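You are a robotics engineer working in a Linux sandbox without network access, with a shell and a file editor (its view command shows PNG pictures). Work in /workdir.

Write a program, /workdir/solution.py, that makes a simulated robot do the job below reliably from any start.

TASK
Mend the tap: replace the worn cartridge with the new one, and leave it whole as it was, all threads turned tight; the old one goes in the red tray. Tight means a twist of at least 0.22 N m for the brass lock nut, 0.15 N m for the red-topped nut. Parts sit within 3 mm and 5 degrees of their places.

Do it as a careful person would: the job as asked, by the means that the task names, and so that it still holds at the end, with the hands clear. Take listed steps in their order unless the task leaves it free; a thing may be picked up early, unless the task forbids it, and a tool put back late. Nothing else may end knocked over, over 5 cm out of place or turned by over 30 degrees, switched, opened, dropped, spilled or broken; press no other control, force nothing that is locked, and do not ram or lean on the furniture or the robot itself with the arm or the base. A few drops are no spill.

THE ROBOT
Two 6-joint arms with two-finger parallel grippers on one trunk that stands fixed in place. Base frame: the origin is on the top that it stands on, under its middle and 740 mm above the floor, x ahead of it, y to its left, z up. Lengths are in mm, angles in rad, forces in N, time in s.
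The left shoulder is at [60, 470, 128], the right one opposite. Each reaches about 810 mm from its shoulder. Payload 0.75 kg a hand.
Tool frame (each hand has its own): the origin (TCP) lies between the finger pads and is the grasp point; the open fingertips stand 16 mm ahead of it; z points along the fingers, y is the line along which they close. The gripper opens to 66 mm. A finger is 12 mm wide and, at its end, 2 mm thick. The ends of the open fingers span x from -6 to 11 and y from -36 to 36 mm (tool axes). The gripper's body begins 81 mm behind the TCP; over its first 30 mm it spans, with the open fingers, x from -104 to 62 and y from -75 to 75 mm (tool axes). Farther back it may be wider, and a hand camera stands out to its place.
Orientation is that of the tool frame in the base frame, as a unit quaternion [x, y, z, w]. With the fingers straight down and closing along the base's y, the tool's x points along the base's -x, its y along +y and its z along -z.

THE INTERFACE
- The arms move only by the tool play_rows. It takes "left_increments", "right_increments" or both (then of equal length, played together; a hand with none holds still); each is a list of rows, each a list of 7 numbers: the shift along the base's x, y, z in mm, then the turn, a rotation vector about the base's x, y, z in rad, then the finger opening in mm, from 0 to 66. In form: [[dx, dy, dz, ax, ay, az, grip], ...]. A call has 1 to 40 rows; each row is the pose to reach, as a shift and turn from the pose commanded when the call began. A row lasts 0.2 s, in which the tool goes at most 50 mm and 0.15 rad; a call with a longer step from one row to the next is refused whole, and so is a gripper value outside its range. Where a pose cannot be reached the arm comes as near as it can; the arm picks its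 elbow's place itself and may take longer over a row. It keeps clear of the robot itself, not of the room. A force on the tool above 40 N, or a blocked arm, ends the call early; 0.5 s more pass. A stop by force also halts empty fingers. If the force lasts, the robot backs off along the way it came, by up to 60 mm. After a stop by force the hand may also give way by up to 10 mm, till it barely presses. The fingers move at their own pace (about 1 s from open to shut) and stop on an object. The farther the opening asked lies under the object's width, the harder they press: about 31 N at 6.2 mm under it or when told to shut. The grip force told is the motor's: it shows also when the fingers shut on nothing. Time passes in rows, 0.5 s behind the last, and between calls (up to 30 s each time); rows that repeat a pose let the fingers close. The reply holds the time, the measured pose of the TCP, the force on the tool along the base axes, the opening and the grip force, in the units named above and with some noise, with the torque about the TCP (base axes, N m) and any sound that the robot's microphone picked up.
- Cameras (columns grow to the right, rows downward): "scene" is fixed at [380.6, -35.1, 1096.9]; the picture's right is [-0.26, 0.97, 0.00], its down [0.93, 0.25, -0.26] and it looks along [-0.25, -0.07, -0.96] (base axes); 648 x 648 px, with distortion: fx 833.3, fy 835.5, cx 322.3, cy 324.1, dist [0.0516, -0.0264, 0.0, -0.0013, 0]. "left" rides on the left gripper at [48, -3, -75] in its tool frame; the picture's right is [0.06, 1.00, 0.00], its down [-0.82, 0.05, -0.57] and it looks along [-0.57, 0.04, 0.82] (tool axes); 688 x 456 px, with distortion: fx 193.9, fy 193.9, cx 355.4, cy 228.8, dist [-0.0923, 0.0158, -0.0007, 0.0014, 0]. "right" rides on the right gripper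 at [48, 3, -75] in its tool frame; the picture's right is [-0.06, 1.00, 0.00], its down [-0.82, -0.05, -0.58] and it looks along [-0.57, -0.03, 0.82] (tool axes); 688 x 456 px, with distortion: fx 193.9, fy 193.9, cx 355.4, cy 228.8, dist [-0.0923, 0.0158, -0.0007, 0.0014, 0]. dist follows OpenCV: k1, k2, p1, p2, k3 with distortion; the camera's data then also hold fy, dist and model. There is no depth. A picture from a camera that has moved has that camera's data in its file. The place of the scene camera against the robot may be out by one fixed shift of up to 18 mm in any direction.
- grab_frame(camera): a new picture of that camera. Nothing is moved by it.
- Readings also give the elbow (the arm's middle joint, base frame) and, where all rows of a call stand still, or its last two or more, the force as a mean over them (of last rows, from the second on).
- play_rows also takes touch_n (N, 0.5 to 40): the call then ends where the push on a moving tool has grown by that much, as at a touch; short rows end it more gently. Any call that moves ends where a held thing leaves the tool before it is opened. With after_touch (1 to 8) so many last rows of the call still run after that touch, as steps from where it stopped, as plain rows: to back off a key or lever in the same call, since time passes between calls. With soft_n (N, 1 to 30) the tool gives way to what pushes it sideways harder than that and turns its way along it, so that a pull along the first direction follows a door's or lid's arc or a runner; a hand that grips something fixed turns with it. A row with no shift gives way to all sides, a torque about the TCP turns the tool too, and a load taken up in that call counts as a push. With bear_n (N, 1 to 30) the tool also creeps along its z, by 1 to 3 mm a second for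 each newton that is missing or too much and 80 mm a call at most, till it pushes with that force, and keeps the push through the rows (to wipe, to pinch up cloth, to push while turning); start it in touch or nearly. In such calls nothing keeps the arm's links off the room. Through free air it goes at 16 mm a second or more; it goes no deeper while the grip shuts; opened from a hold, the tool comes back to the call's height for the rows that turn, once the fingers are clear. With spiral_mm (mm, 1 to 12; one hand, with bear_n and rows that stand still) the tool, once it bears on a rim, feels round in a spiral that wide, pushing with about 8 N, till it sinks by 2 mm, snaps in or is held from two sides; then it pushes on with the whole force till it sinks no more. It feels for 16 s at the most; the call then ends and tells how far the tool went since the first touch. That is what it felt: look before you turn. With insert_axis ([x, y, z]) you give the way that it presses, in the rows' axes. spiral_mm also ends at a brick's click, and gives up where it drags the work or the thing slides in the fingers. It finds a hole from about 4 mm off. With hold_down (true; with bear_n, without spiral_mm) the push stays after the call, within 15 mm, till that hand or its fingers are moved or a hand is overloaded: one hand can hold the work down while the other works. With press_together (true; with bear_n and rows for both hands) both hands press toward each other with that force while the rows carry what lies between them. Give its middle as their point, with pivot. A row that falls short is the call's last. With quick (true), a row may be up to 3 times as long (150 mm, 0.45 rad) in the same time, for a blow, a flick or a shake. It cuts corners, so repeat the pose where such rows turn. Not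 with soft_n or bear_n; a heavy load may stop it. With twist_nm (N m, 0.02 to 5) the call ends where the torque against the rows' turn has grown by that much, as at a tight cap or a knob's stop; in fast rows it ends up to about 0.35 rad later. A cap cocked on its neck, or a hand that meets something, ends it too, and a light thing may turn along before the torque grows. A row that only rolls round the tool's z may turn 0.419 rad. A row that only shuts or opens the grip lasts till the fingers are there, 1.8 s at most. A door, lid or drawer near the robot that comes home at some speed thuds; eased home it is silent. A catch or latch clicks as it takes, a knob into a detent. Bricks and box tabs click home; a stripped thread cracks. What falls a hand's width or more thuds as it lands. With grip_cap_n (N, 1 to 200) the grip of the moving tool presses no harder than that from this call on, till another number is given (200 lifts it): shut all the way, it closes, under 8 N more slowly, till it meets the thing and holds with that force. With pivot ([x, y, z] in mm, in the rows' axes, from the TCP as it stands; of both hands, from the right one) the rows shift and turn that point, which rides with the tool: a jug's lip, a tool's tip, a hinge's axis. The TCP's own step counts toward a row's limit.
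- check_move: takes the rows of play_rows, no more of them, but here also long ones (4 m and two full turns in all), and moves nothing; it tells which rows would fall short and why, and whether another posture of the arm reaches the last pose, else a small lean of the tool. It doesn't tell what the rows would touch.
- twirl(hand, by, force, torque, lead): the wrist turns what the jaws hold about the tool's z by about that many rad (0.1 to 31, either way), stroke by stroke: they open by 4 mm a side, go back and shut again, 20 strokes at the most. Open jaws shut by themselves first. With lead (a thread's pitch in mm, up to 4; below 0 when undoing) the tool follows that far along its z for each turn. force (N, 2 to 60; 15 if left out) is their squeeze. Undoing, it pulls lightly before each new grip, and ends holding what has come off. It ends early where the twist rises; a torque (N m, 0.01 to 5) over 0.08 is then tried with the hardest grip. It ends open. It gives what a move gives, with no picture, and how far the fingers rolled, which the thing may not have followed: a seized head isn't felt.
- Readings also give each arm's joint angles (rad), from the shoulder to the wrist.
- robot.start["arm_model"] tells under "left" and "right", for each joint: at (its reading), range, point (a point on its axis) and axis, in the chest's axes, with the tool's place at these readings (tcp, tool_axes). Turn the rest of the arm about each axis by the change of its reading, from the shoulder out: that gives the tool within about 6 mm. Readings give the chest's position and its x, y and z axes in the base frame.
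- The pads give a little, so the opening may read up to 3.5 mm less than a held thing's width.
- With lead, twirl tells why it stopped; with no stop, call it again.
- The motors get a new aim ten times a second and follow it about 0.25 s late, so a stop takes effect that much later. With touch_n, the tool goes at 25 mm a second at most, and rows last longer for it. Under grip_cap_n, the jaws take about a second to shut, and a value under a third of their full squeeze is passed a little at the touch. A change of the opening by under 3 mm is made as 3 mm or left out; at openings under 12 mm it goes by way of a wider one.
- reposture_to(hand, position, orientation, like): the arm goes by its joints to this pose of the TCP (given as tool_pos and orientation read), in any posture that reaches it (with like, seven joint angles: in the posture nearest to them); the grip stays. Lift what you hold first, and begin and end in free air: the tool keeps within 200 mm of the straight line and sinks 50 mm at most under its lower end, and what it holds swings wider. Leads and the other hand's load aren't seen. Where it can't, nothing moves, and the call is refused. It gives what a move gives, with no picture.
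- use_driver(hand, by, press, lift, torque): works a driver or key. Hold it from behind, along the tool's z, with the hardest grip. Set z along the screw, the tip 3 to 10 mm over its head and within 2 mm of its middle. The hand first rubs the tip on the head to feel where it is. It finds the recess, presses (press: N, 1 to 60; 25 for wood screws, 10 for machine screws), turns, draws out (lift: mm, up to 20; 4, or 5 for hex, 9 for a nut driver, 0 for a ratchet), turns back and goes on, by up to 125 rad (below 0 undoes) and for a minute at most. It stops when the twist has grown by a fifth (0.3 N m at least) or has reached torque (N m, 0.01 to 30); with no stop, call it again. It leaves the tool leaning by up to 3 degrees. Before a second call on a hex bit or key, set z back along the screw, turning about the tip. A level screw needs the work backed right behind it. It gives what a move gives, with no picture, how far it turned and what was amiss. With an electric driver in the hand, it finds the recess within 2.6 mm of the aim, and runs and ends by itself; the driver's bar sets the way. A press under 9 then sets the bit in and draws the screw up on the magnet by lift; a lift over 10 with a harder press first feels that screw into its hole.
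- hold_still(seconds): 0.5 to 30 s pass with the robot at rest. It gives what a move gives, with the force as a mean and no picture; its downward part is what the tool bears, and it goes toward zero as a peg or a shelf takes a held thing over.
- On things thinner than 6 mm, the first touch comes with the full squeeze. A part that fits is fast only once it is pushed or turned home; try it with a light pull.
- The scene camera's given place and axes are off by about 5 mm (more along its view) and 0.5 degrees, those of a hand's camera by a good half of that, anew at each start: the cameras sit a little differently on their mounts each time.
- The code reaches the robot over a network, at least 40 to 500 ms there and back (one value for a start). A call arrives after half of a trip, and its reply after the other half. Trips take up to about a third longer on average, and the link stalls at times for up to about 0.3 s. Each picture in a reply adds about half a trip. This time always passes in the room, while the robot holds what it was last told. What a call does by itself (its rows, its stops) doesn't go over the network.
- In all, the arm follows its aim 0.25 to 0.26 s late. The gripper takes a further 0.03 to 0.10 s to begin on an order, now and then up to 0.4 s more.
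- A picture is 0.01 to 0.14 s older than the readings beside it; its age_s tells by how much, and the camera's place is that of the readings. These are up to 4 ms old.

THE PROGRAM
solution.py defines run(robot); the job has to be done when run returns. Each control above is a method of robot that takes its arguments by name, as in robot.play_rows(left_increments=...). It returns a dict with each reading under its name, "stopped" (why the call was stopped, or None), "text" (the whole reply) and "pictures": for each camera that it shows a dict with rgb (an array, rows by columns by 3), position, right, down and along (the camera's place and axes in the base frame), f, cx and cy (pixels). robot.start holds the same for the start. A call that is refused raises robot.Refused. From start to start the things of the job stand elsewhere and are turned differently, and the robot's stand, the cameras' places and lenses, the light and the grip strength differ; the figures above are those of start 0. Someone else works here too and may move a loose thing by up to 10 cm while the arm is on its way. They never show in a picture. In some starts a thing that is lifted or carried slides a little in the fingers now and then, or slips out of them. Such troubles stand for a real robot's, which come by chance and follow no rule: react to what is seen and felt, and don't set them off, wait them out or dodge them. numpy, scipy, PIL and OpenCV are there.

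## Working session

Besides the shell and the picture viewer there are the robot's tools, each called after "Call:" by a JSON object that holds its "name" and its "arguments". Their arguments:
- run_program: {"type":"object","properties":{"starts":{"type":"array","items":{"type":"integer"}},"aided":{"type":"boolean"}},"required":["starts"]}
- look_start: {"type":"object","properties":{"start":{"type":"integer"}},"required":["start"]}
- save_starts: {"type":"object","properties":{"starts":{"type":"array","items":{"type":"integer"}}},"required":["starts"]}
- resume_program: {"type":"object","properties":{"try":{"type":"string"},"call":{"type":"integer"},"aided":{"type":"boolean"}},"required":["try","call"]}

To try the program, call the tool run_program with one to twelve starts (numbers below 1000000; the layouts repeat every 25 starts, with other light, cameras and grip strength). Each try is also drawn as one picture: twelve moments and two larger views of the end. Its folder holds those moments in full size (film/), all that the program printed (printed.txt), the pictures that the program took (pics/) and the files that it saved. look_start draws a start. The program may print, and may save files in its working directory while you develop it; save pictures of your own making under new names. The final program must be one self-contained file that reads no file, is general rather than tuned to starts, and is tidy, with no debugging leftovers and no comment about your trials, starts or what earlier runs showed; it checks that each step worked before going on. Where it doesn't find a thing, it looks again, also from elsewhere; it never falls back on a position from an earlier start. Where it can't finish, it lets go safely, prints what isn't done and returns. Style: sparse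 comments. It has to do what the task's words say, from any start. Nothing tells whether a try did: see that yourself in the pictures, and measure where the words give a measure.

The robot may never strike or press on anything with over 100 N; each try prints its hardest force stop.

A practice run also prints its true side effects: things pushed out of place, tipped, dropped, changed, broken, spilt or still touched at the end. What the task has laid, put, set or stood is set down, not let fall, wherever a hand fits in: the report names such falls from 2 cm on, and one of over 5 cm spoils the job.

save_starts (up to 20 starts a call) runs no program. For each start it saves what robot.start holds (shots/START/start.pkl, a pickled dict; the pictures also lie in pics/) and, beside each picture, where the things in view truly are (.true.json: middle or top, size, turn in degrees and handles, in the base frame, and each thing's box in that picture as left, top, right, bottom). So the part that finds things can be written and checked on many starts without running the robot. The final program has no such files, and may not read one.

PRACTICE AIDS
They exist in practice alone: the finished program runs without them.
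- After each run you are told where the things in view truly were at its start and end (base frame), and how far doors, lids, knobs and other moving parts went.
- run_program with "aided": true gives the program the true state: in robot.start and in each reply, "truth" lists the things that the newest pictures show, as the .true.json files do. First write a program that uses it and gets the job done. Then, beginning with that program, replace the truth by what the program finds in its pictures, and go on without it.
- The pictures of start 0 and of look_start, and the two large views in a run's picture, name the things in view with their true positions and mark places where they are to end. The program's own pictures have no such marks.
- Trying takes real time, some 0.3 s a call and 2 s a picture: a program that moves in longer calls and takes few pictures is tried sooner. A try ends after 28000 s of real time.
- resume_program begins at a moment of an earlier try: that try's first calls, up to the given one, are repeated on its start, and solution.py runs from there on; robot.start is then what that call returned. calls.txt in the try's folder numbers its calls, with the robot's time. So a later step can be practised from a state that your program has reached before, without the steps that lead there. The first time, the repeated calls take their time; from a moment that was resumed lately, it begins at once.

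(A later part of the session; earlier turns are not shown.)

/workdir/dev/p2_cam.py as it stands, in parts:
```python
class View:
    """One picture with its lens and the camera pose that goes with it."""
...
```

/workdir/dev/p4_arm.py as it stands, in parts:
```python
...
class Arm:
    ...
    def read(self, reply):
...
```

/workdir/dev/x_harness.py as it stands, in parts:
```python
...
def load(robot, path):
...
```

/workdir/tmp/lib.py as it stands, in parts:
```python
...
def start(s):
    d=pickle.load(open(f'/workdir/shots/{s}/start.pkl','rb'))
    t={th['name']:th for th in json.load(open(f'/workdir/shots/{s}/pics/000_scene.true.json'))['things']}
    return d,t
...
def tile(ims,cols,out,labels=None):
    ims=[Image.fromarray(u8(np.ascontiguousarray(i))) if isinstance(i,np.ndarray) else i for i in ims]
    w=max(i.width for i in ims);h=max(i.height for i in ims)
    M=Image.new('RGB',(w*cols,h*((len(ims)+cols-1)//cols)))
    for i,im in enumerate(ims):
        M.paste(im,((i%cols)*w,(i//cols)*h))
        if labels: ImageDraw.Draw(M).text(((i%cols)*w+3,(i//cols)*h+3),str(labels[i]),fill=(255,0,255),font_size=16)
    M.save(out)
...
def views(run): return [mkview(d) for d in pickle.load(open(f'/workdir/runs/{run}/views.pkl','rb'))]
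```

```bash
cd /workdir; for n in 2 3 5 8 15 16 17 18; do echo "--- e$n"; cat dev/e$n.py; done
```

```text
--- e2

def run(robot):
    arm, = load(robot, '/workdir/runs/006_start0/s0.pkl')
    arm.move((0, 0, 205), down(0))
    base = arm.aim.copy(); q0 = arm.q.copy(); log = []
    amp = np.array([12, 18, 18, 6, 6, 12]) * 1e-3
    for k in list(range(1, 9)) + list(range(7, -9, -1)) + list(range(-7, 9)) + [8, 8, 8] + [-8, -8, 4, 4, -4, 8, 0]:
        p0, R0 = fk('right', arm.aim); arm.aim = base + amp * k / 8; p, R = fk('right', arm.aim)
        row = [float(v) for v in (*(p - p0), *rotv(R @ R0.T), 40)]
        arm.read(arm.robot.play_rows(right_increments=[row, row]))
        told = np.array(arm.reply['right_joint angles'])[[0, 1, 3, 4, 5, 6]]
        print(k, 'q', np.round((arm.q - q0) * 1e3, 1), 'aim-q', np.round((arm.aim - arm.q) * 1e3, 1), 'told', np.round((told - q0) * 1e3), arm.tool()[0], arm.force, arm.reply['t'])
--- e3

def run(robot):
    arm, = load(robot, '/workdir/runs/008_start0/s3.pkl')
    for k in range(14):
        roll(arm, 1.5, rate=0.4); say(arm, 'turned')
        p, R = arm.tool()
        arm.play(arm.line(p + 5 * UP, R, 20)); say(arm, 'pulled')
        if arm.tool()[0][2] > p[2] + 3.0:
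            keep('free', arm.look()); break
        arm.play(arm.line(p, R, 20))
        arm.play([arm.q], grip=36)
        arm.relax()
        roll(arm, -0.9, rate=0.4)
        v = keep('open', arm.look()); x = nutpos(arm, v); print(x)
        arm.move((0, 0, x[0][2] + 5.5), down(-0.9), tol=1.2)
        arm.play([arm.q], grip=0); say(arm, 'closed')
    save('s3', arm)
--- e5

def run(robot):
    arm, = load(robot, '/workdir/runs/010_start0/s1.pkl')
    park(arm, (130, -190), 27.9, np.pi / 4, 50)
    arm.move((0, 0, 200), down(0), grip=66)
    inspect(arm, 'dome', 195)
    arm.move((0, 0, 170), down(0), tol=1)
    save('s0', arm)
    arm.move((0, 0, 125), down(0), tol=0.8, speed=60); say(arm, 'above dome')
    keep('above dome', arm.look())
    arm.move((0, 0, 108), down(0), speed=30); say(arm, 'at dome')
    keep('at dome', arm.look())
    arm.play([arm.q], grip=0); say(arm, 'closed')
    keep('closed', arm.look())
    p, R = arm.tool()
    for dz in (4, 8, 14, 20, 30, 45, 60, 100):
        arm.play(arm.line(np.r_[0, 0, p[2] + dz], R, 30)); say(arm, 'pull %d' % dz)
    keep('lifted', arm.look())
    save('s1', arm)
--- e8

def run(robot):
    arm, = load(robot, '/workdir/runs/012_start0/s0.pkl')
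    arm.move((0, 0, 200), down(0))
    h = 'right'
    P = np.array([115.0, -120, 150]); R = down(0)
    arm.read(arm.robot.reposture_to(hand=h, position=[115.0, -120, 200], orientation=[0, 1, 0, 0], like=arm.reply[h + '_joint angles']))
    cur = np.array([115.0, -120, 200])
    def go(p, speed, rest=2):
        nonlocal cur
        p = np.array(p, float); n = int(max(1, np.ceil(np.linalg.norm(p - cur) / speed / 0.2)))
        rows = [[*((p - cur) * (k + 1) / n), 0, 0, 0, 66] for k in range(n)]
        arm.read(arm.robot.play_rows(right_increments=rows + rows[-1:] * rest)); cur = p
        arm.aim = ik(h, p, R, arm.q[5])
        J = jacobian(h, arm.q); J[:3, :3] = np.cross(chain(h, arm.q)[2][:3], chain(h, arm.q)[3][3] - chain(h, arm.q)[3][:3]).T
        print(p, speed, 'err', np.array(arm.reply[h + '_tool_pos']) - p, 'dev', np.round((arm.aim + sag(arm.q) - arm.q) * 1e3, 1), 'tau', -J[:3, :3].T @ arm.force / 1000, arm.reply[h + '_ft_torque'])
    go(P, 100)
    for sp in (10, 30, 100):
        for d in (-10, -20, -30, -20, -10, 0):
            go(P + [0, 0, d], sp)
    for k in range(4): go(P, 10)
    for sp in (10, 60):
        for d in (10, 20, 10, 0, -10, -20, -10, 0):
            go(P + [0, d, 0], sp)
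    for sp in (10,):
        for d in (10, 20, 10, 0, -10, -20, -10, 0):
            go(P + [d, 0, 0], sp)
--- e15

def run(robot):
    arm, = load(robot, '/workdir/runs/020_start0/s2.pkl')
    arm.slack(); 
    for k in range(6):
        arm.send([arm.aim + np.r_[0, 0, 0, 0, 0, 0.008]], rest=3); say(arm, 'tighten')
    arm.slack(62)
    R = down(0)
    arm.move((0, 0, 200), None); arm.move((0, 0, 200), R, grip=66); keep('bare', arm.look())
    D = np.array([130, -280.0])
    arm.move((*D, 200), R); keep('dome', arm.look())
    arm.move((*D, 120), R); keep('dome', arm.look())
    arm.move((*D, 70), R, tol=1); keep('dome', arm.look()); truth(arm.reply, 'dome', 'handle', 'red-')
    arm.move((*D, 29.4), R, 40); arm.fingers(0); say(arm, 'closed'); keep('dome held', arm.look())
    arm.move((*D, 200), R); keep('dome held', arm.look())
    arm.move((0, 0, 200), R, tol=1); keep('dome held', arm.look())
    save('s0', arm)
    arm.move((0, 0, 150), R, 60, tol=1); keep('dome held', arm.look())
    arm.move((0, 0, 130), R, 30); say(arm, 'hover')
    steps_down(arm, (0, 0), 130, 96, R, lag=9)
    keep('dome down', arm.look()); truth(arm.reply, 'dome')
    save('s1', arm)
--- e16

def run(robot):
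    arm, = load(robot, '/workdir/runs/023_start0/s1.pkl')
    R = down(0)
    say(arm, 'start')
    for z in range(100, 80, -2):
        arm.play([arm.solve(np.r_[0, 0, z], R)], rest=3); say(arm, 'push %d' % z)
        if 'heard' in arm.reply['text']: break
    keep('dome down', arm.look()); truth(arm.reply, 'dome')
    arm.slack(); say(arm, 'slack'); arm.fingers(66); say(arm, 'open')
    arm.move((0, 0, 200), R); keep('dome on', arm.look()); truth(arm.reply, 'dome')
    save('s0', arm)
    D = np.array([130, -190.0]); R = down(np.pi / 4)
    arm.move((*D, 200), R, grip=48); keep('handle', arm.look())
    arm.move((*D, 120), R); keep('handle', arm.look())
    arm.move((*D, 70), R, tol=1); keep('handle', arm.look())
    arm.move((*D, 28.1), R, 40, tol=1); arm.fingers(0); say(arm, 'closed'); keep('handle held', arm.look())
    arm.move((*D, 210), R); keep('handle held', arm.look())
    arm.move((0, 0, 210), R, tol=1); keep('handle held', arm.look())
    save('s1', arm)
    for off in [(2.5, 0), (0, 1.5), (0, 0)]:
        arm.move((*off, 197), R, 30, tol=0.7); say(arm, 'hover %s' % (off,))
        arm.move((*off, 183), R, 15); say(arm, 'down'); truth(arm.reply, 'handle')
    arm.move((0, 0, 150), R, 20); say(arm, 'down'); keep('handle on', arm.look()); truth(arm.reply, 'handle')
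    save('s2', arm)
--- e17

def run(robot):
    arm, = load(robot, '/workdir/runs/023_start0/s1.pkl')
    R = down(0)
    say(arm, 'start')
    arm.slack(); say(arm, 'slack'); arm.fingers(66); say(arm, 'open')
    keep('dome down', arm.look()); truth(arm.reply, 'dome')
    arm.move((0, 0, 150), R, 40); keep('dome on', arm.look()); truth(arm.reply, 'dome')
    arm.move((0, 0, 142), R, 40, grip=32, tol=1)
    save('s0', arm)
    for z in range(138, 110, -2):
        arm.play([arm.solve(np.r_[0, 0, z], R)], rest=3); say(arm, 'push %d' % z); truth(arm.reply, 'dome')
        if 'heard' in arm.reply['text'] or arm.force[2] > 33: break
    keep('dome down', arm.look()); truth(arm.reply, 'dome')
    arm.move((0, 0, 150), R, 40, grip=66); say(arm, 'up'); keep('dome on', arm.look()); truth(arm.reply, 'dome')
    save('s1', arm)
    arm.move((0, 0, 108.4), R, 40); arm.fingers(0); say(arm, 'closed')
    for z in range(109, 118):
        arm.play([arm.solve(np.r_[0, 0, z], R)], rest=3); say(arm, 'pull %d' % z)
--- e18

def rimfit(v, x, search=30):
    x = np.array(x, float)
    P0, out = ring(RED_RIM[0], 0)
    for search, reach in ((search, 4), (0, 2)):
        uv, n = normals(v, v.pose, P0 + x, out)
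        if search: uv += best_shift(v, uv, n, search, v.rgb[..., 0] - v.rgb[..., 1])
        ok, uv = find_edges(v, uv, n, reach, red_step)
        x[:2] = least_squares(lambda y: ((v.project(P0[ok] + np.r_[y, x[2]]) - uv[ok]) * n[ok]).sum(1), x[:2], loss='soft_l1', f_scale=0.4).x
    return x, ok.sum()

def run(robot):
    arm, = load(robot, '/workdir/runs/024_start0/s2.pkl')
    arm.slack(48); arm.move((0, 0, 200), None, 60)
    R = down(0)
    x = np.array([130, -113, 13.5])
    for z in (200, 120, 55):
        arm.move((*x[:2], z), R, grip=40); x, n = rimfit(keep('red', arm.look()), x); print(x, n)
    arm.move((*x[:2], 40), R, 40, tol=0.7)
    arm.move((*x[:2], 19.3), R, 30); say(arm, 'at nut'); arm.fingers(0); say(arm, 'closed'); keep('red held', arm.look())
    arm.move((*x[:2], 210), R); R = down(1.5); arm.move((0, 0, 200), R, tol=1); keep('red held', arm.look())
    save('s0', arm)
    for off in [(3, 0), (0, -2), (0, 0)]:
        arm.move((*off, 190), R, 30, tol=0.7); say(arm, 'hover %s' % (off,))
        arm.move((*off, 178), R, 12); say(arm, 'down')
    arm.move((0, 0, 172.5), R, 10); say(arm, 'down'); keep('red on', arm.look())
    save('s1', arm)
    total = 0
    for k in range(9):
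        y0 = arm.yaw()
        stop = arm.roll(-2.6, step=0.38 if k < 6 else 0.06, **({} if k < 6 else dict(twist_nm=0.08))) if k < 6 else arm.roll(-2.2, step=0.06, twist_nm=0.08)
        total += y0 - arm.yaw(); say(arm, 'turned %.1f' % total)
        if stop: break
        arm.slack(36)
        arm.roll(1.5 - arm.yaw(), free=True)
        arm.move((0, 0, 172), down(1.5), tol=1.5)
        arm.fingers(0)
        p, R = arm.tool(); arm.play(arm.line(p - 1.5 * UP, R, 20)); say(arm, 'regrip')
    keep('seated', arm.look())
    save('s2', arm)
    for k in range(30):
        arm.send([arm.aim + np.r_[0, 0, 0, 0, 0, 0.006 if k < 16 else 0.03]], rest=2); say(arm, 'tighten')
    save('s3', arm)
    arm.slack(); say(arm, 'slack')
    for k in range(16):
        arm.send([arm.aim - np.r_[0, 0, 0, 0, 0, 0.005 if k < 12 else 0.03]], rest=2); say(arm, 'undo')
```

```bash
cd /workdir; cat tmp/m2.py; cat tmp/show.py; ls runs; cat shots/0/pics/000_scene.true.json | head -c 3000
```

```text
exec(open('/workdir/tmp/lib.py').read())
V={k:views(glob.glob(f'/workdir/runs/{k}*')[0].split('/')[-1]) for k in ['006','010','011','012','015','016','018','019','023','024','026']}
arm,=load(Fake(pickle.load(open('/workdir/shots/0/start.pkl','rb'))),'/workdir/runs/023_start0/s0.pkl')
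def hand(v,drop):
    p,R=arm.tool(v.q); return p+R[:,2]*drop
def mk(name,x):
    if name=='red': return Shape([(0,0),(x[0],0),(x[0],x[1]),(x[2],x[3]),(0,x[4])],creases=(2,))
    if name=='handle': return Shape([(0,0),(x[12],0),(x[0],x[1]),(x[2],28),(x[3],28),(x[3],20)],creases=(2,3,4),knob=(x[4],[(x[5],17.5),(x[5]+1e-3,x[6]),(x[7],x[8]),(x[7],x[9]),(x[10],x[11]),(0,x[11]+.3)]))
    if name=='dome': return Shape([(0,0),(x[0],0),(x[6],18),(x[5],x[1]),(x[2],x[3]),(x[4],x[7]),(x[4],30)],creases=(3,5))
    if name=='lock': return Shape([(0,0),(x[0],0),(x[0],x[1]),(x[2],x[1]),(x[2],20)],creases=(2,3))
    if name=='cart': return Shape([(0,0),(x[0],0),(x[1],x[2]),(x[3],x[2]+.01),(x[3],x[4]),(x[5],x[4]+.01),(x[5],x[6]),(x[7],x[6]+.01),(x[7],88),(0,88)])
X0=dict(red=[12,13,8,15.5,16.5],handle=[17.3,23,14.1,4.3,16.5,4,22.5,6,25.3,28,4,29,15],dome=[28.6,34,21,38,12.2,26.3,28,40],lock=[23.7,29,11.7],cart=[16,16,30,11,38,7,47,3.6])
H=lambda k,i,d:(V[k][i],hand(V[k][i],d),1)
T=lambda k,i,p:(V[k][i],np.array(p,float),0)
S=dict(red=[H('010',0,19.3),H('010',1,19.3),H('026',3,18.4),H('026',4,18.4),T('010',3,(130,-110,0)),T('026',1,(129.3,-110,0)),T('026',2,(130,-110,0)),T('016',1,(130,-110,0)),T('023',1,(130,-110,0))],
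 handle=[H('010',8,28),H('024',5,27.4),H('024',6,27.4),H('024',7,27.4),T('011',1,(130.3,-189.3,0)),T('024',3,(130,-189,0)),T('024',4,(130,-189,0)),T('016',1,(130,-189,0)),T('023',2,(130,-189,0)),T('018',2,(130,-189,0))],
 dome=[H('011',10,29.4),H('023',4,27.2),H('023',5,27.2),H('023',6,27.2),T('012',1,(130,-281,0)),T('023',2,(130,-281,0)),T('023',3,(130,-281,0)),T('018',1,(130,-281,0)),T('011',5,(0,0,79)),T('011',7,(0,0,79))],
 lock=[H('015',1,24.5),H('016',0,24.5),T('016',1,(50,-170,0)),T('012',5,(0,0,81)),T('012',7,(0,0,81)),T('018',4,(50,-170,0))],
 cart=[H('016',9,39),H('016',10,39),H('018',3,39),H('018',4,39),T('018',1,(7,-249,0)),T('018',2,(7,-249,0)),T('018',0,(-1,135,4)),T('016',5,(0,0,76))])
if __name__=='__main__':
  ims=[]
  for name in sys.argv[1:]:
    x=np.array(X0[name],float); poses=[[p,np.eye(3)] for v,p,h in S[name]]
    for it in range(4):
        sh=mk(name,x); data=[]
        for (v,p0,h),po in zip(S[name],poses):
            sp=[4,4,1 if h else .5,.002,.002,.1 if name=='handle' else 1e-4]
            p,R,q=fit_shape(v,sh,po[0] if it else p0,po[1],sp,(6,4,2.5,1.5) if it==0 else (2.5,1.5)); po[:]=p,R
            eye=(v.pose[0]-p)@R
            e=sh.elements; a,b=(((eye-e[:,:3])*e[:,k:k+3]).sum(1)>0 for k in (6,9)); idx=np.where((a!=b)|(a&(e[:,12]>0)))[0]; idx=idx[sh.shows(e[idx,:3],eye)]
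            P,uv,n=traced(v,sh,p,R); f,uv=colour_edges(v,uv,n,2.5 if it<2 else 1.5); data.append((v,p,R,idx[f],uv[f],n[f],p0,h))
            if it==3:
                print(name,v.label,'dp',p-p0,'rot',np.degrees(rotv(R)),'q %.2f'%q,len(P))
                P,u0,n=traced(v,sh,p,R); c=(u0.min(0)+u0.max(0))/2; r=min((u0.max(0)-u0.min(0)).max()/2+6,110)
                ims.append(zoom(v,(c[0]-r,c[1]-r,c[0]+r,c[1]+r),160/r,[(u0,'lime')]).resize((320,320)))
        if it==3: break
        E0=sh.elements[:,:3]; J=[]
        for k in range(len(x)):
            d=np.zeros(len(x)); d[k]=1e-4; E1=mk(name,x+d).elements[:,:3]; J.append((E1-E0)/1e-4 if E1.shape==E0.shape else 0*E0)
        J=np.array(J)
        def res(y):
            E=E0+np.tensordot(y[:len(x)],J,1); out=[(x+y[:len(x)]-X0[name])/1.0]
            for (v,p,R,idx,uv,n,p0,h),d in zip(data,y[len(x):].reshape(-1,3)):
                out.append(((v.project(E[idx]@R.T+p+d)-uv)*n).sum(1)/0.5); out+=[[(p+d-p0)[2]/(.7)]]*6
            return np.concatenate(out)
        y=least_squares(res,np.zeros(len(x)+3*len(data)),loss='cauchy').x; x=x+y[:len(x)]
        for po,d in zip(poses,y[len(x):].reshape(-1,3)): po[0]=po[0]+d
        print(name,x)
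  tile(ims,5,'/workdir/tmp/a.png')
exec(open('/workdir/tmp/lib.py').read())
# show.py run cols scale box [indices or label prefixes]
run,cols,sc,box=sys.argv[1],int(sys.argv[2]),float(sys.argv[3]),eval(sys.argv[4])
V=views(run);sel=sys.argv[5:]
idx=[i for i,v in enumerate(V) if not sel or str(i) in sel or any(v.label.startswith(s) for s in sel if not s.isdigit())]
tile([zoom(V[i],box,sc) for i in idx],cols,'/workdir/tmp/a.png',[f'{i} {V[i].label}' for i in idx])
002_start1
004_start0
005_start0
005_start19
005_start3
006_start0
007_start0
008_start0
009_start0
010_start0
011_start0
012_start0
013_start0
014_start0
015_start0
016_start0
017_start0
018_start0
019_start0
020_start0
021_start0
022_start0
023_start0
024_start0
025_start0
026_start0
{"time_s": 0.0, "things": [{"name": "new cartridge", "centre": [116.0, -299.0, 44.0], "size": [32.0, 32.0, 88.0], "yaw": 72.0, "tilt": 0, "foot_top_z": [0.0, 88.0], "box": [164, 289, 191, 322]}, {"name": "cross handle", "centre": [115.0, -50.0, 138.0], "size": [59.0, 59.0, 28.0], "yaw": 90.0, "tilt": 0, "foot_top_z": [124.0, 152.0], "box": [338, 306, 387, 355]}, {"name": "gold dome cover", "centre": [115.0, -50.0, 99.0], "size": [57.0, 57.0, 40.0], "yaw": 90.0, "tilt": 0, "foot_top_z": [79.0, 119.0], "box": [337, 314, 384, 365]}, {"name": "red-topped nut", "top": [-135.0, -50.0, 0.0], "size": [1280.0, 880.0], "yaw": 90.0, "box": [353, 314, 375, 338]}, {"name": "scrap tray", "top": [112.0, 124.0, 4.0], "size": [134.0, 134.0], "yaw": 96.0}]}
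```

View /workdir/start0/pics/000_scene.png

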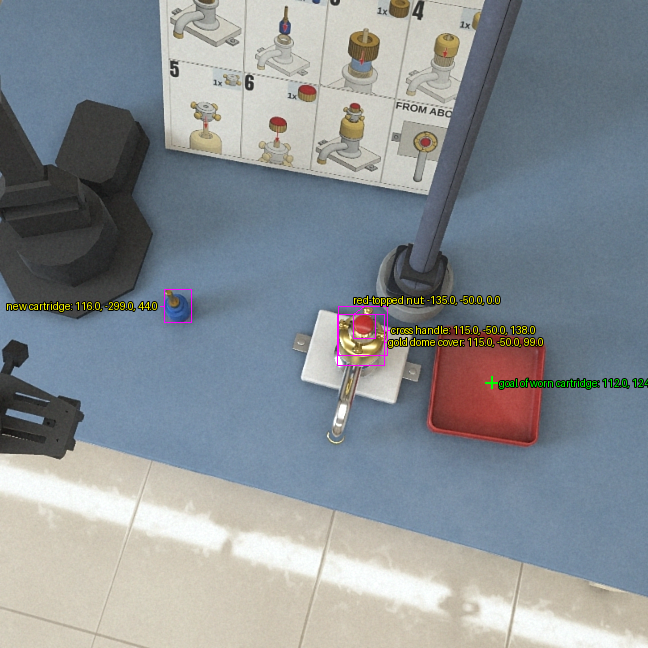

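```bash
cd /workdir; cat > tmp/a1.py <<'EOF'
exec(open('/workdir/tmp/lib.py').read())
ims=[];lab=[]
for s in range(25):
    d,t=start(s)
    ims.append(Image.fromarray(d['pictures']['scene']['rgb']).resize((380,380)));lab.append(s)
    tap=t['cross handle']['centre'] if 'cross handle' in t else None
    allt={}
    for c in ('scene','left','right'):
        for th in json.load(open(f'/workdir/shots/{s}/pics/000_{c}.true.json'))['things']: allt[th['name']]=th
    g=lambda n:(allt[n].get('centre') or allt[n].get('top'))[:2] if n in allt else None
    print(s,'tap',g('cross handle'),'cart',g('new cartridge'),'tray',g('scrap tray'),allt.get('scrap tray',{}).get('yaw'),'L',np.round(d['left_tool_pos']),'R',np.round(d['right_tool_pos']),'cam',np.round(d['pictures']['scene']['position']))
tile(ims,5,'/workdir/tmp/a.png',lab)
EOF
python3 tmp/a1.py
```

```text
0 tap [115.0, -50.0] cart [116.0, -299.0] tray [112.0, 124.0] 96.0 L [396. 470. 287.] R [ 330. -336.  294.] cam [ 381.  -35. 1097.]
1 tap [115.0, 0.0] cart [146.0, -302.0] tray [173.0, 219.0] 87.0 L [272. 101. 317.] R [ 262. -121.  293.] cam [593. 646. 395.]
2 tap [115.0, 0.0] cart [174.0, -120.0] tray [123.0, 220.0] 74.0 L [298. 192. 294.] R [278. -76. 292.] cam [226. 354. 948.]
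3 tap [115.0, 0.0] cart [140.0, -160.0] tray [28.0, 193.0] 109.0 L [312. 168. 293.] R [273. -92. 293.] cam [266. 189. 978.]
4 tap [115.0, 0.0] cart [49.0, -169.0] tray [129.0, 179.0] 72.0 L [314. 163. 293.] R [271. -98. 293.] cam [226. -92. 984.]
5 tap [115.0, -100.0] cart [188.0, -200.0] tray [175.0, 149.0] 55.0 L [300. 471. 324.] R [ 257. -393.  365.] cam [ 304.  324. 1068.]
6 tap [115.0, 50.0] cart [247.0, -120.0] tray [154.0, 295.0] 98.0 L [308. 387. 295.] R [ 300. -470.  324.] cam [ 368. -207. 1070.]
7 tap [115.0, -100.0] cart [19.0, -153.0] tray [183.0, 135.0] 122.0 L [396. 469. 287.] R [ 361. -475.  294.] cam [ 461.  245. 1091.]
8 tap [115.0, -100.0] cart [189.0, -209.0] tray [119.0, 135.0] 75.0 L [396. 470. 288.] R [ 267. -361.  295.] cam [ 549.   83. 1464.]
9 tap [115.0, 0.0] cart [175.0, -191.0] tray [145.0, 185.0] 77.0 L [261. 126. 293.] R [ 263. -118.  293.] cam [ 365. -151.  992.]
10 tap [115.0, -50.0] cart [149.0, -196.0] tray [177.0, 144.0] 106.0 L [285.  47. 295.] R [ 279. -218.  294.] cam [ 248. -272. 1067.]
11 tap [115.0, 0.0] cart [99.0, -284.0] tray [118.0, 247.0] 93.0 L [270. 104. 314.] R [ 267. -108.  314.] cam [ 600.   82. 1287.]
12 tap [115.0, -50.0] cart [188.0, -115.0] tray [91.0, 180.0] 95.0 L [396. 468. 288.] R [ 318. -272.  294.] cam [ 318.   -7. 1076.]
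13 tap [115.0, 50.0] cart [211.0, 0.0] tray [198.0, 257.0] 116.0 L [358. 372. 294.] R [ 300. -471.  324.] cam [ 413. -478. 1362.]
14 tap [115.0, 0.0] cart [234.0, -137.0] tray [167.0, 210.0] 110.0 L [267. 112. 293.] R [273. -92. 293.] cam [ 592.  224. 1288.]
15 tap [115.0, 0.0] cart [46.0, -225.0] tray [204.0, 223.0] 80.0 L [276.  85. 292.] R [273. -93. 292.] cam [ 245. -137. 1017.]
16 tap [115.0, 0.0] cart [209.0, -81.0] tray [111.0, 244.0] 99.0 L [310. 172. 293.] R [277. -79. 292.] cam [ 240.   70. 1064.]
17 tap [115.0, -100.0] cart [213.0, -162.0] tray [92.0, 149.0] 78.0 L [300. 470. 324.] R [ 332. -401.  330.] cam [ 217. -612.  955.]
18 tap [15.0, 100.0] cart [142.0, 37.0] tray [112.0, 272.0] 102.0 L [338. 415. 295.] R [ 300. -470.  324.] cam [ 322.  -42. 1117.]
19 tap [115.0, 100.0] cart [163.0, -29.0] tray [181.0, 299.0] 62.0 L [363. 430. 294.] R [ 396. -472.  288.] cam [342. 652. 854.]
20 tap [115.0, 50.0] cart [196.0, -89.0] tray [123.0, 288.0] 106.0 L [319. 359. 335.] R [ 300. -470.  324.] cam [ 382.   24. 1093.]
21 tap [115.0, -100.0] cart [231.0, -145.0] tray [139.0, 106.0] 89.0 L [396. 469. 287.] R [ 357. -451.  294.] cam [ 458.  129. 1473.]
22 tap [115.0, 50.0] cart [161.0, -91.0] tray [190.0, 254.0] 61.0 L [299. 293. 294.] R [ 300. -470.  324.] cam [ 326.  -20. 1077.]
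23 tap [115.0, 0.0] cart [124.0, -171.0] tray [191.0, 227.0] 124.0 L [258. 132. 321.] R [277. -78. 292.] cam [ 533.  -86. 1309.]
24 tap [115.0, -100.0] cart [279.0, -139.0] tray [132.0, 154.0] 56.0 L [300. 469. 333.] R [ 308. -376.  338.] cam [ 327. -194. 1056.]
```

View /workdir/tmp/a.png

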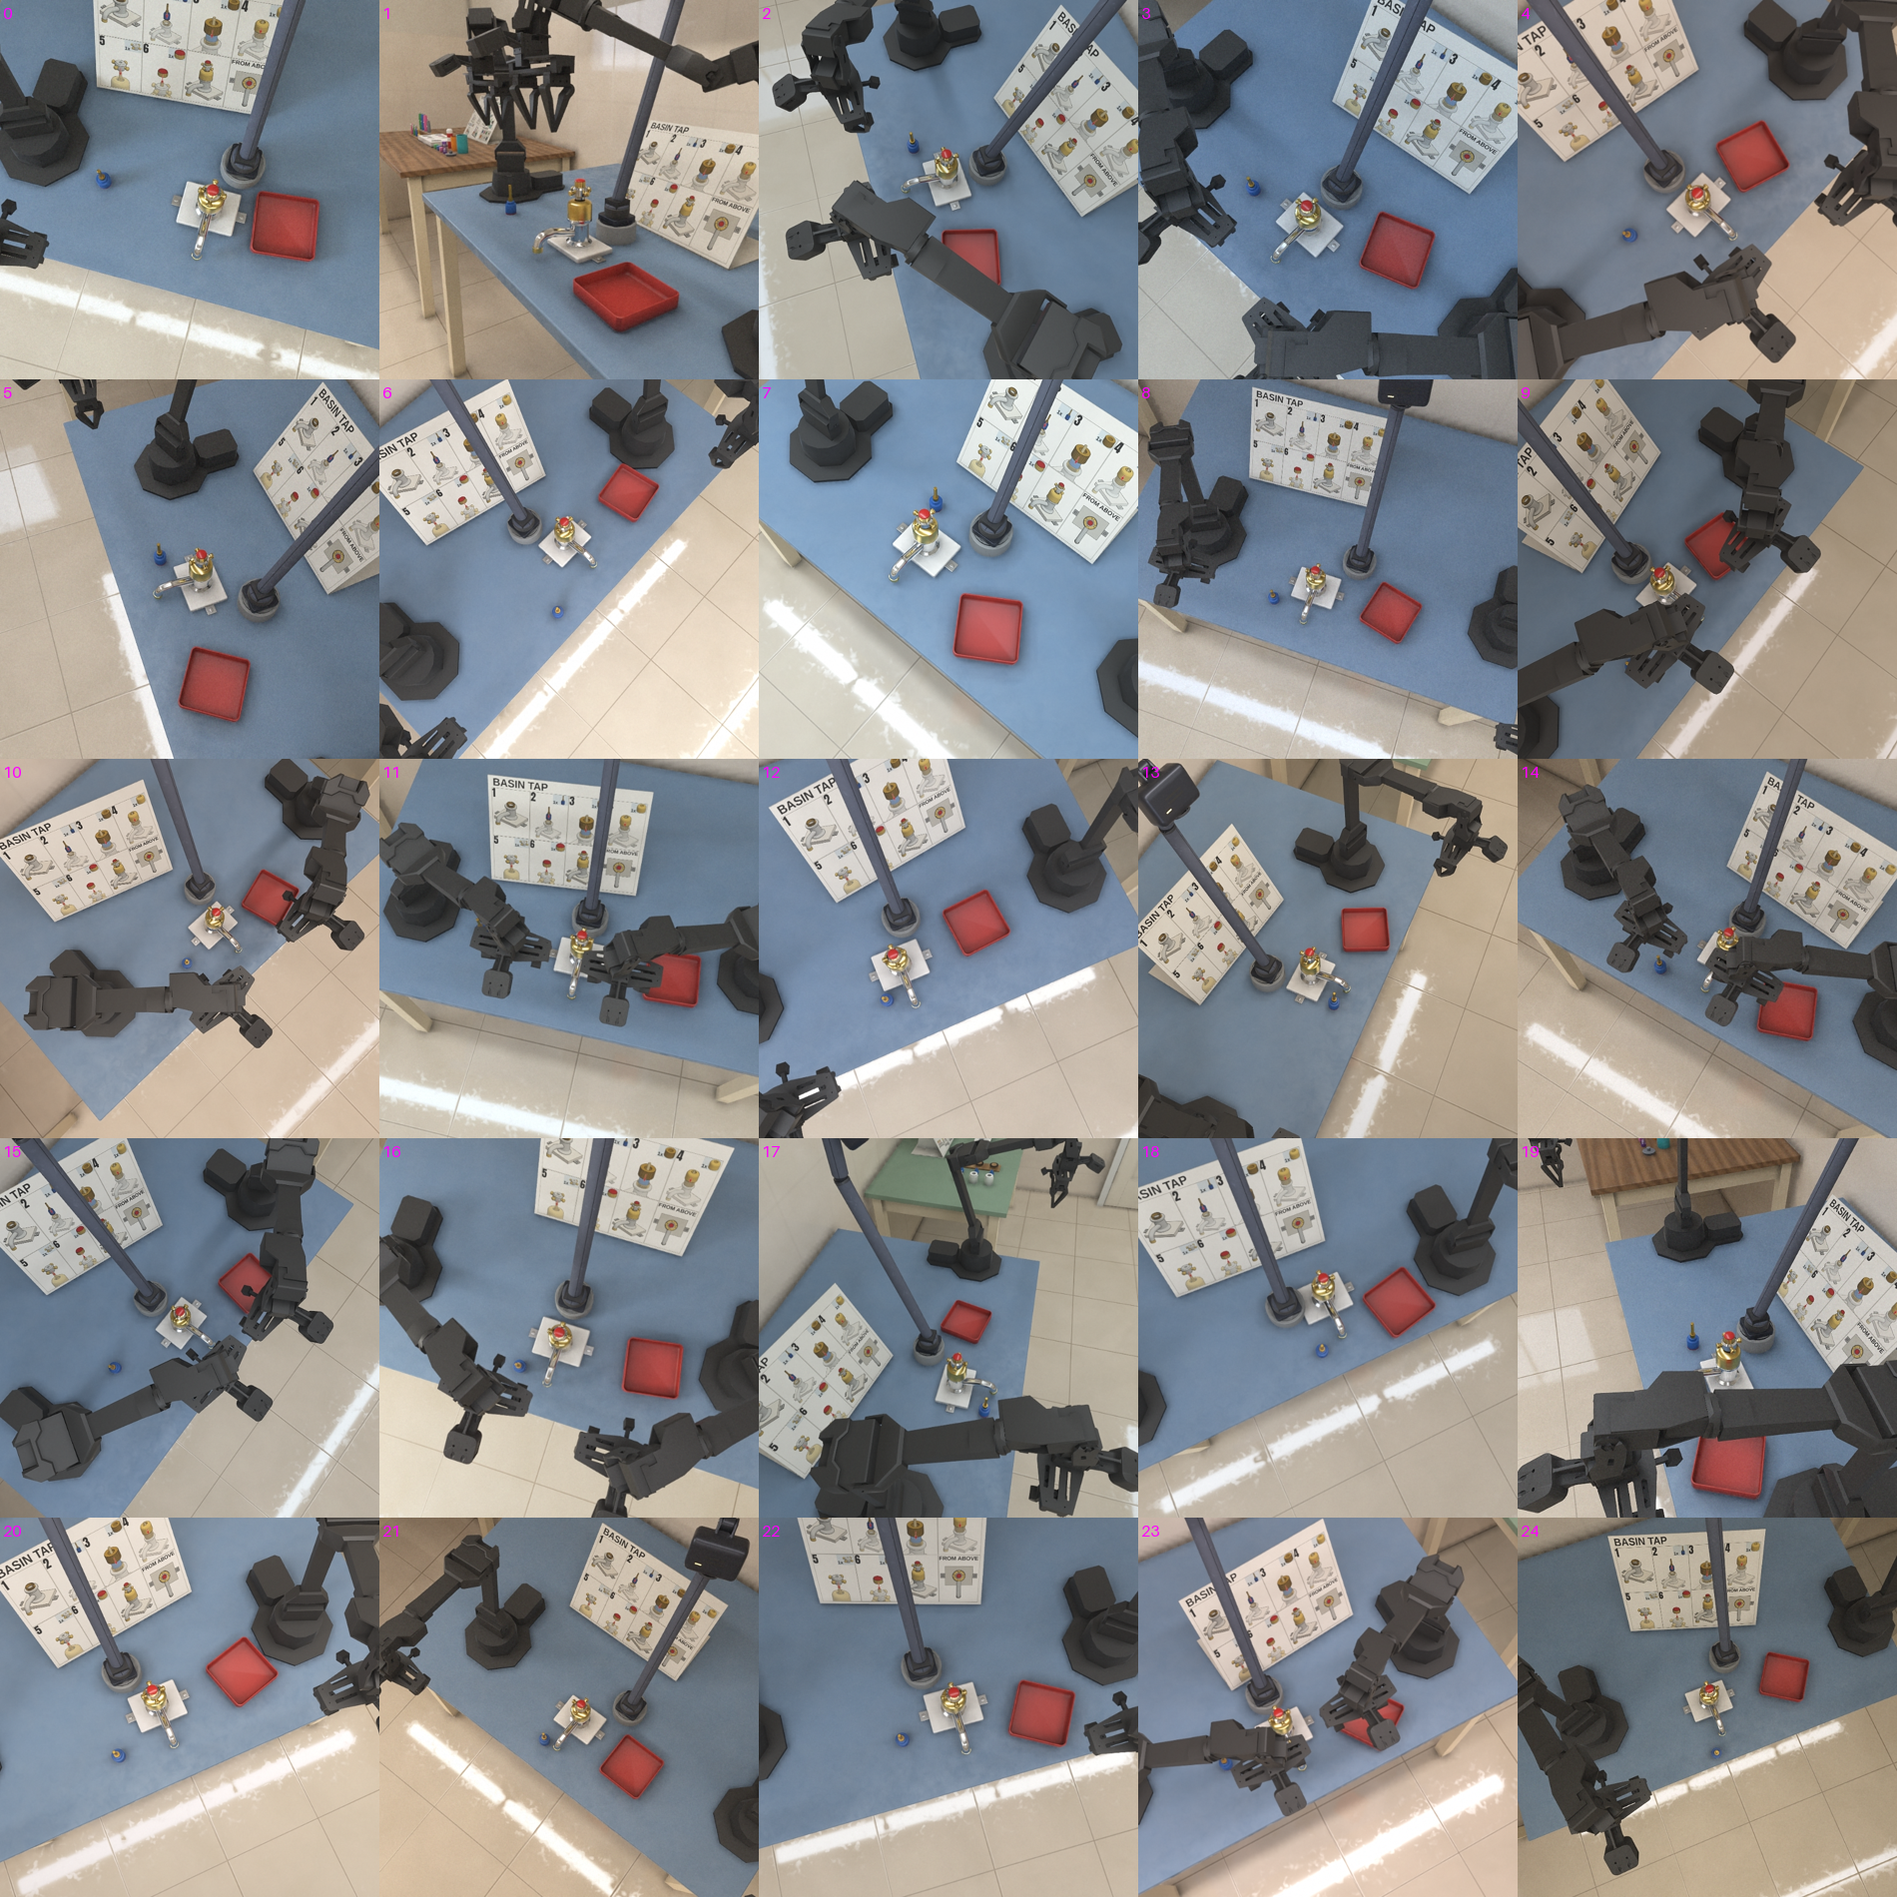

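```bash
cd /workdir; cat > tmp/a2.py <<'EOF'
exec(open('/workdir/tmp/lib.py').read())
def classes(rgb):
    r,g,b=np.moveaxis(cv2.GaussianBlur(rgb,(0,0),0.7)+1,-1,0)
    red=(r>1.75*g)&(r>1.6*b)&(r>50)
    warm=(b<0.8*g)&(r>0.95*g)&(r>40)&~red
    blue=(r<0.55*b)&(g<0.72*b)&(b>55)
    table=(abs(np.log(r/g)+0.16)<0.09)&(abs(np.log(b/g)-0.15)<0.08)&(g>55)
    white=(abs(np.log(r/b))<0.17)&(g>140)
    return dict(red=red,warm=warm,blue=blue,table=table,white=white)
def paint(v):
    c=classes(v.rgb);o=np.zeros_like(v.rgb)
    for k,col in dict(red=(255,0,0),warm=(255,200,0),blue=(0,0,255),table=(0,110,90),white=(255,255,255)).items(): o[c[k]]=col
    return o
if __name__=='__main__':
  ims=[]
  for run,i in [('016',1),('018',0),('023',1),('016',5)]:
    v=views(glob.glob(f'/workdir/runs/{run}*')[0].split('/')[-1])[i]; ims+=[v.rgb,paint(v)]
  tile(ims,2,'/workdir/tmp/a.png')
EOF
python3 tmp/a2.py
```

```text
(no output)
```

View /workdir/tmp/a.png

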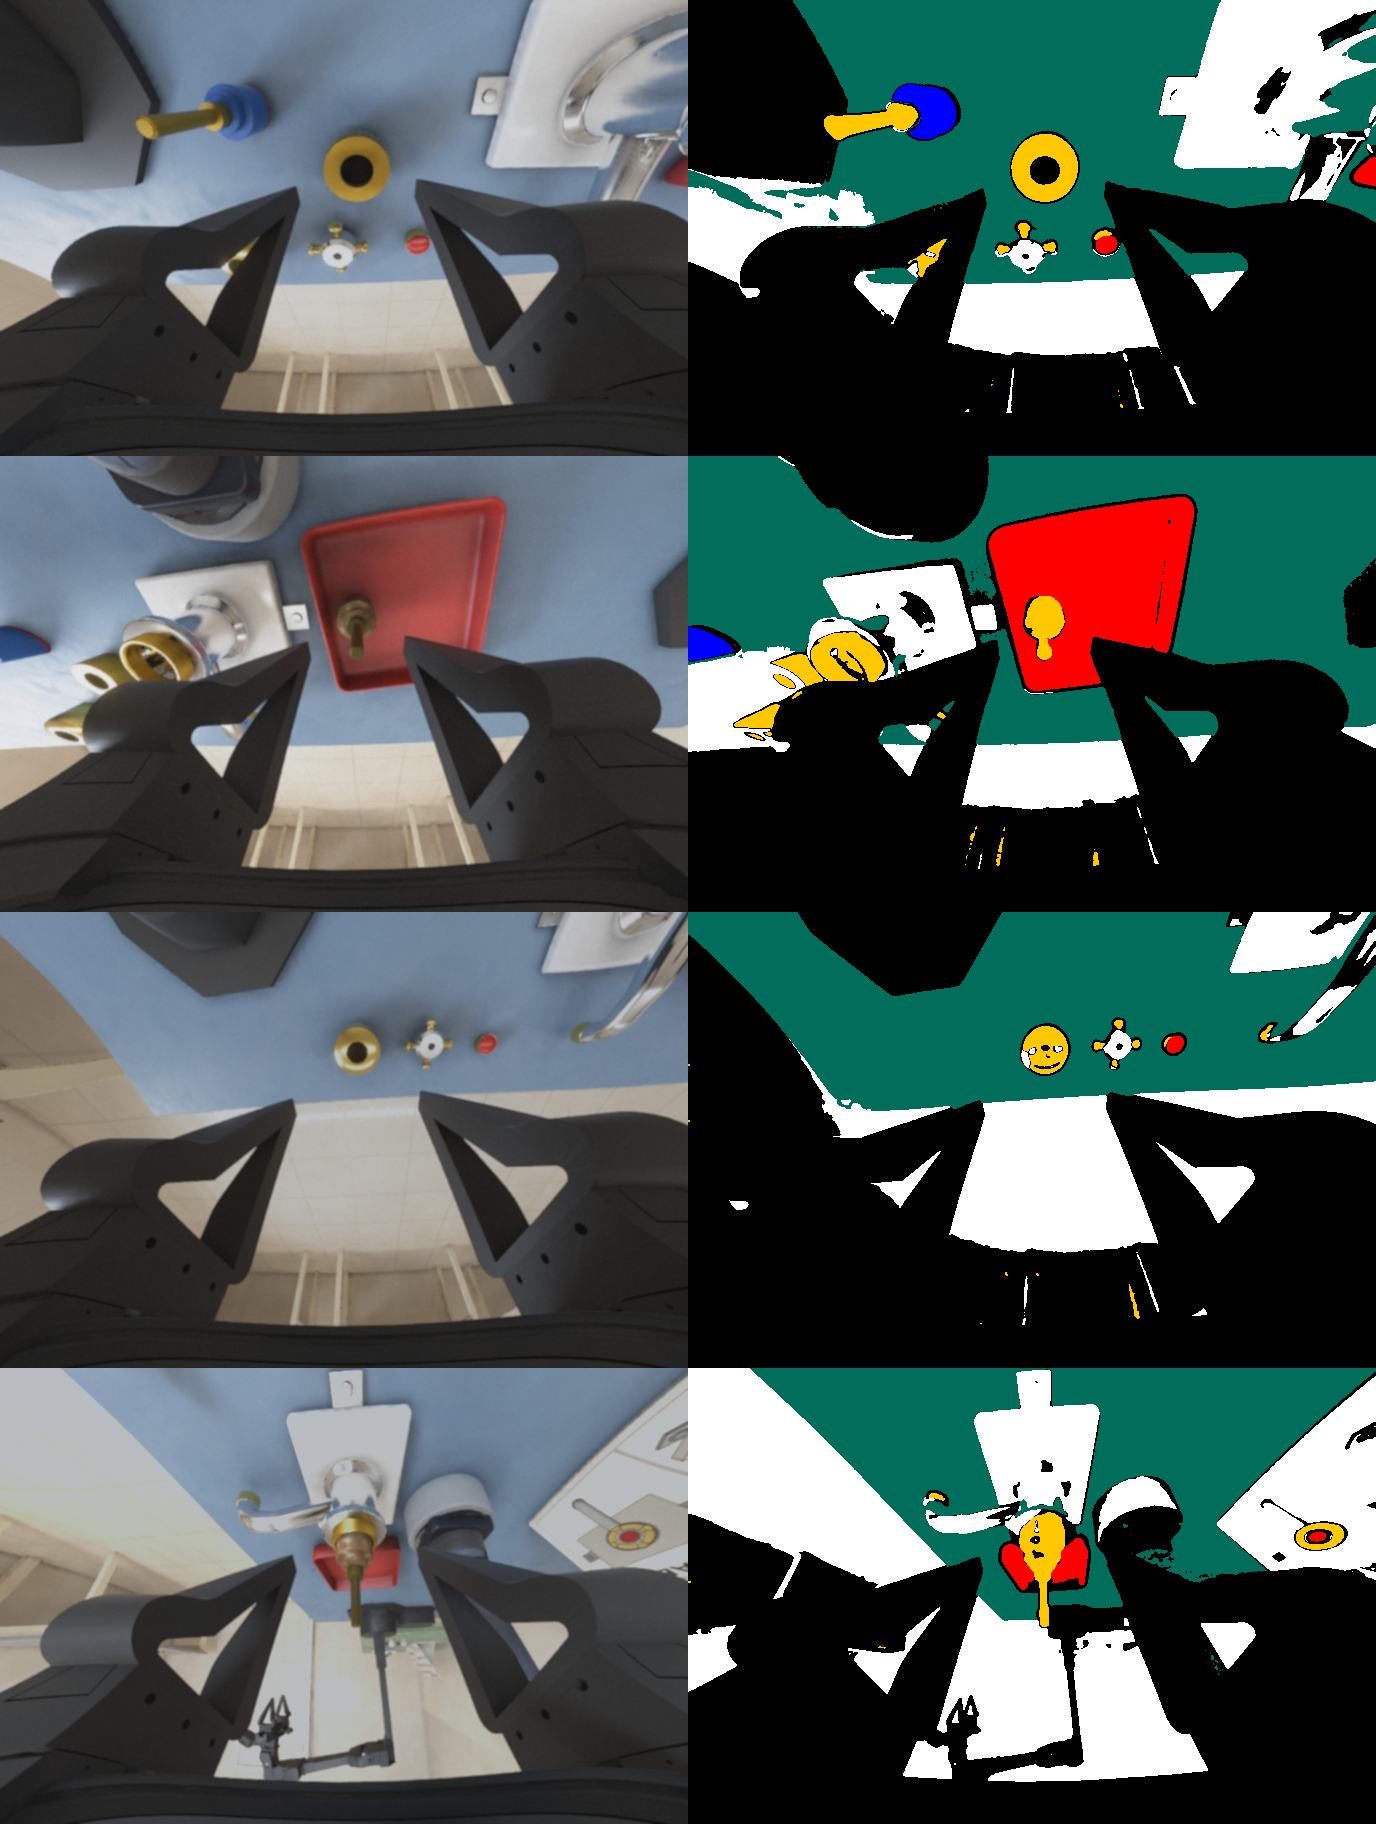

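```bash
cd /workdir; cat > tmp/a3.py <<'EOF'
__name__='x'
exec(open('/workdir/tmp/a2.py').read())
ims=[];lab=[]
for s in range(40):
    d,t=start(s)
    v=View(d['pictures']['scene']); ims.append(cv2.resize(paint(v),(240,240),interpolation=cv2.INTER_AREA)); lab.append(s)
tile(ims,8,'/workdir/tmp/a.png',lab)
ims=[]
for s in range(40):
    d,t=start(s)
    v=View(d['pictures']['right']); ims.append(cv2.resize(paint(v)[:300],(344,150),interpolation=cv2.INTER_AREA))
tile(ims,5,'/workdir/tmp/b.png',lab)
EOF
python3 tmp/a3.py
```

```text
(no output)
```

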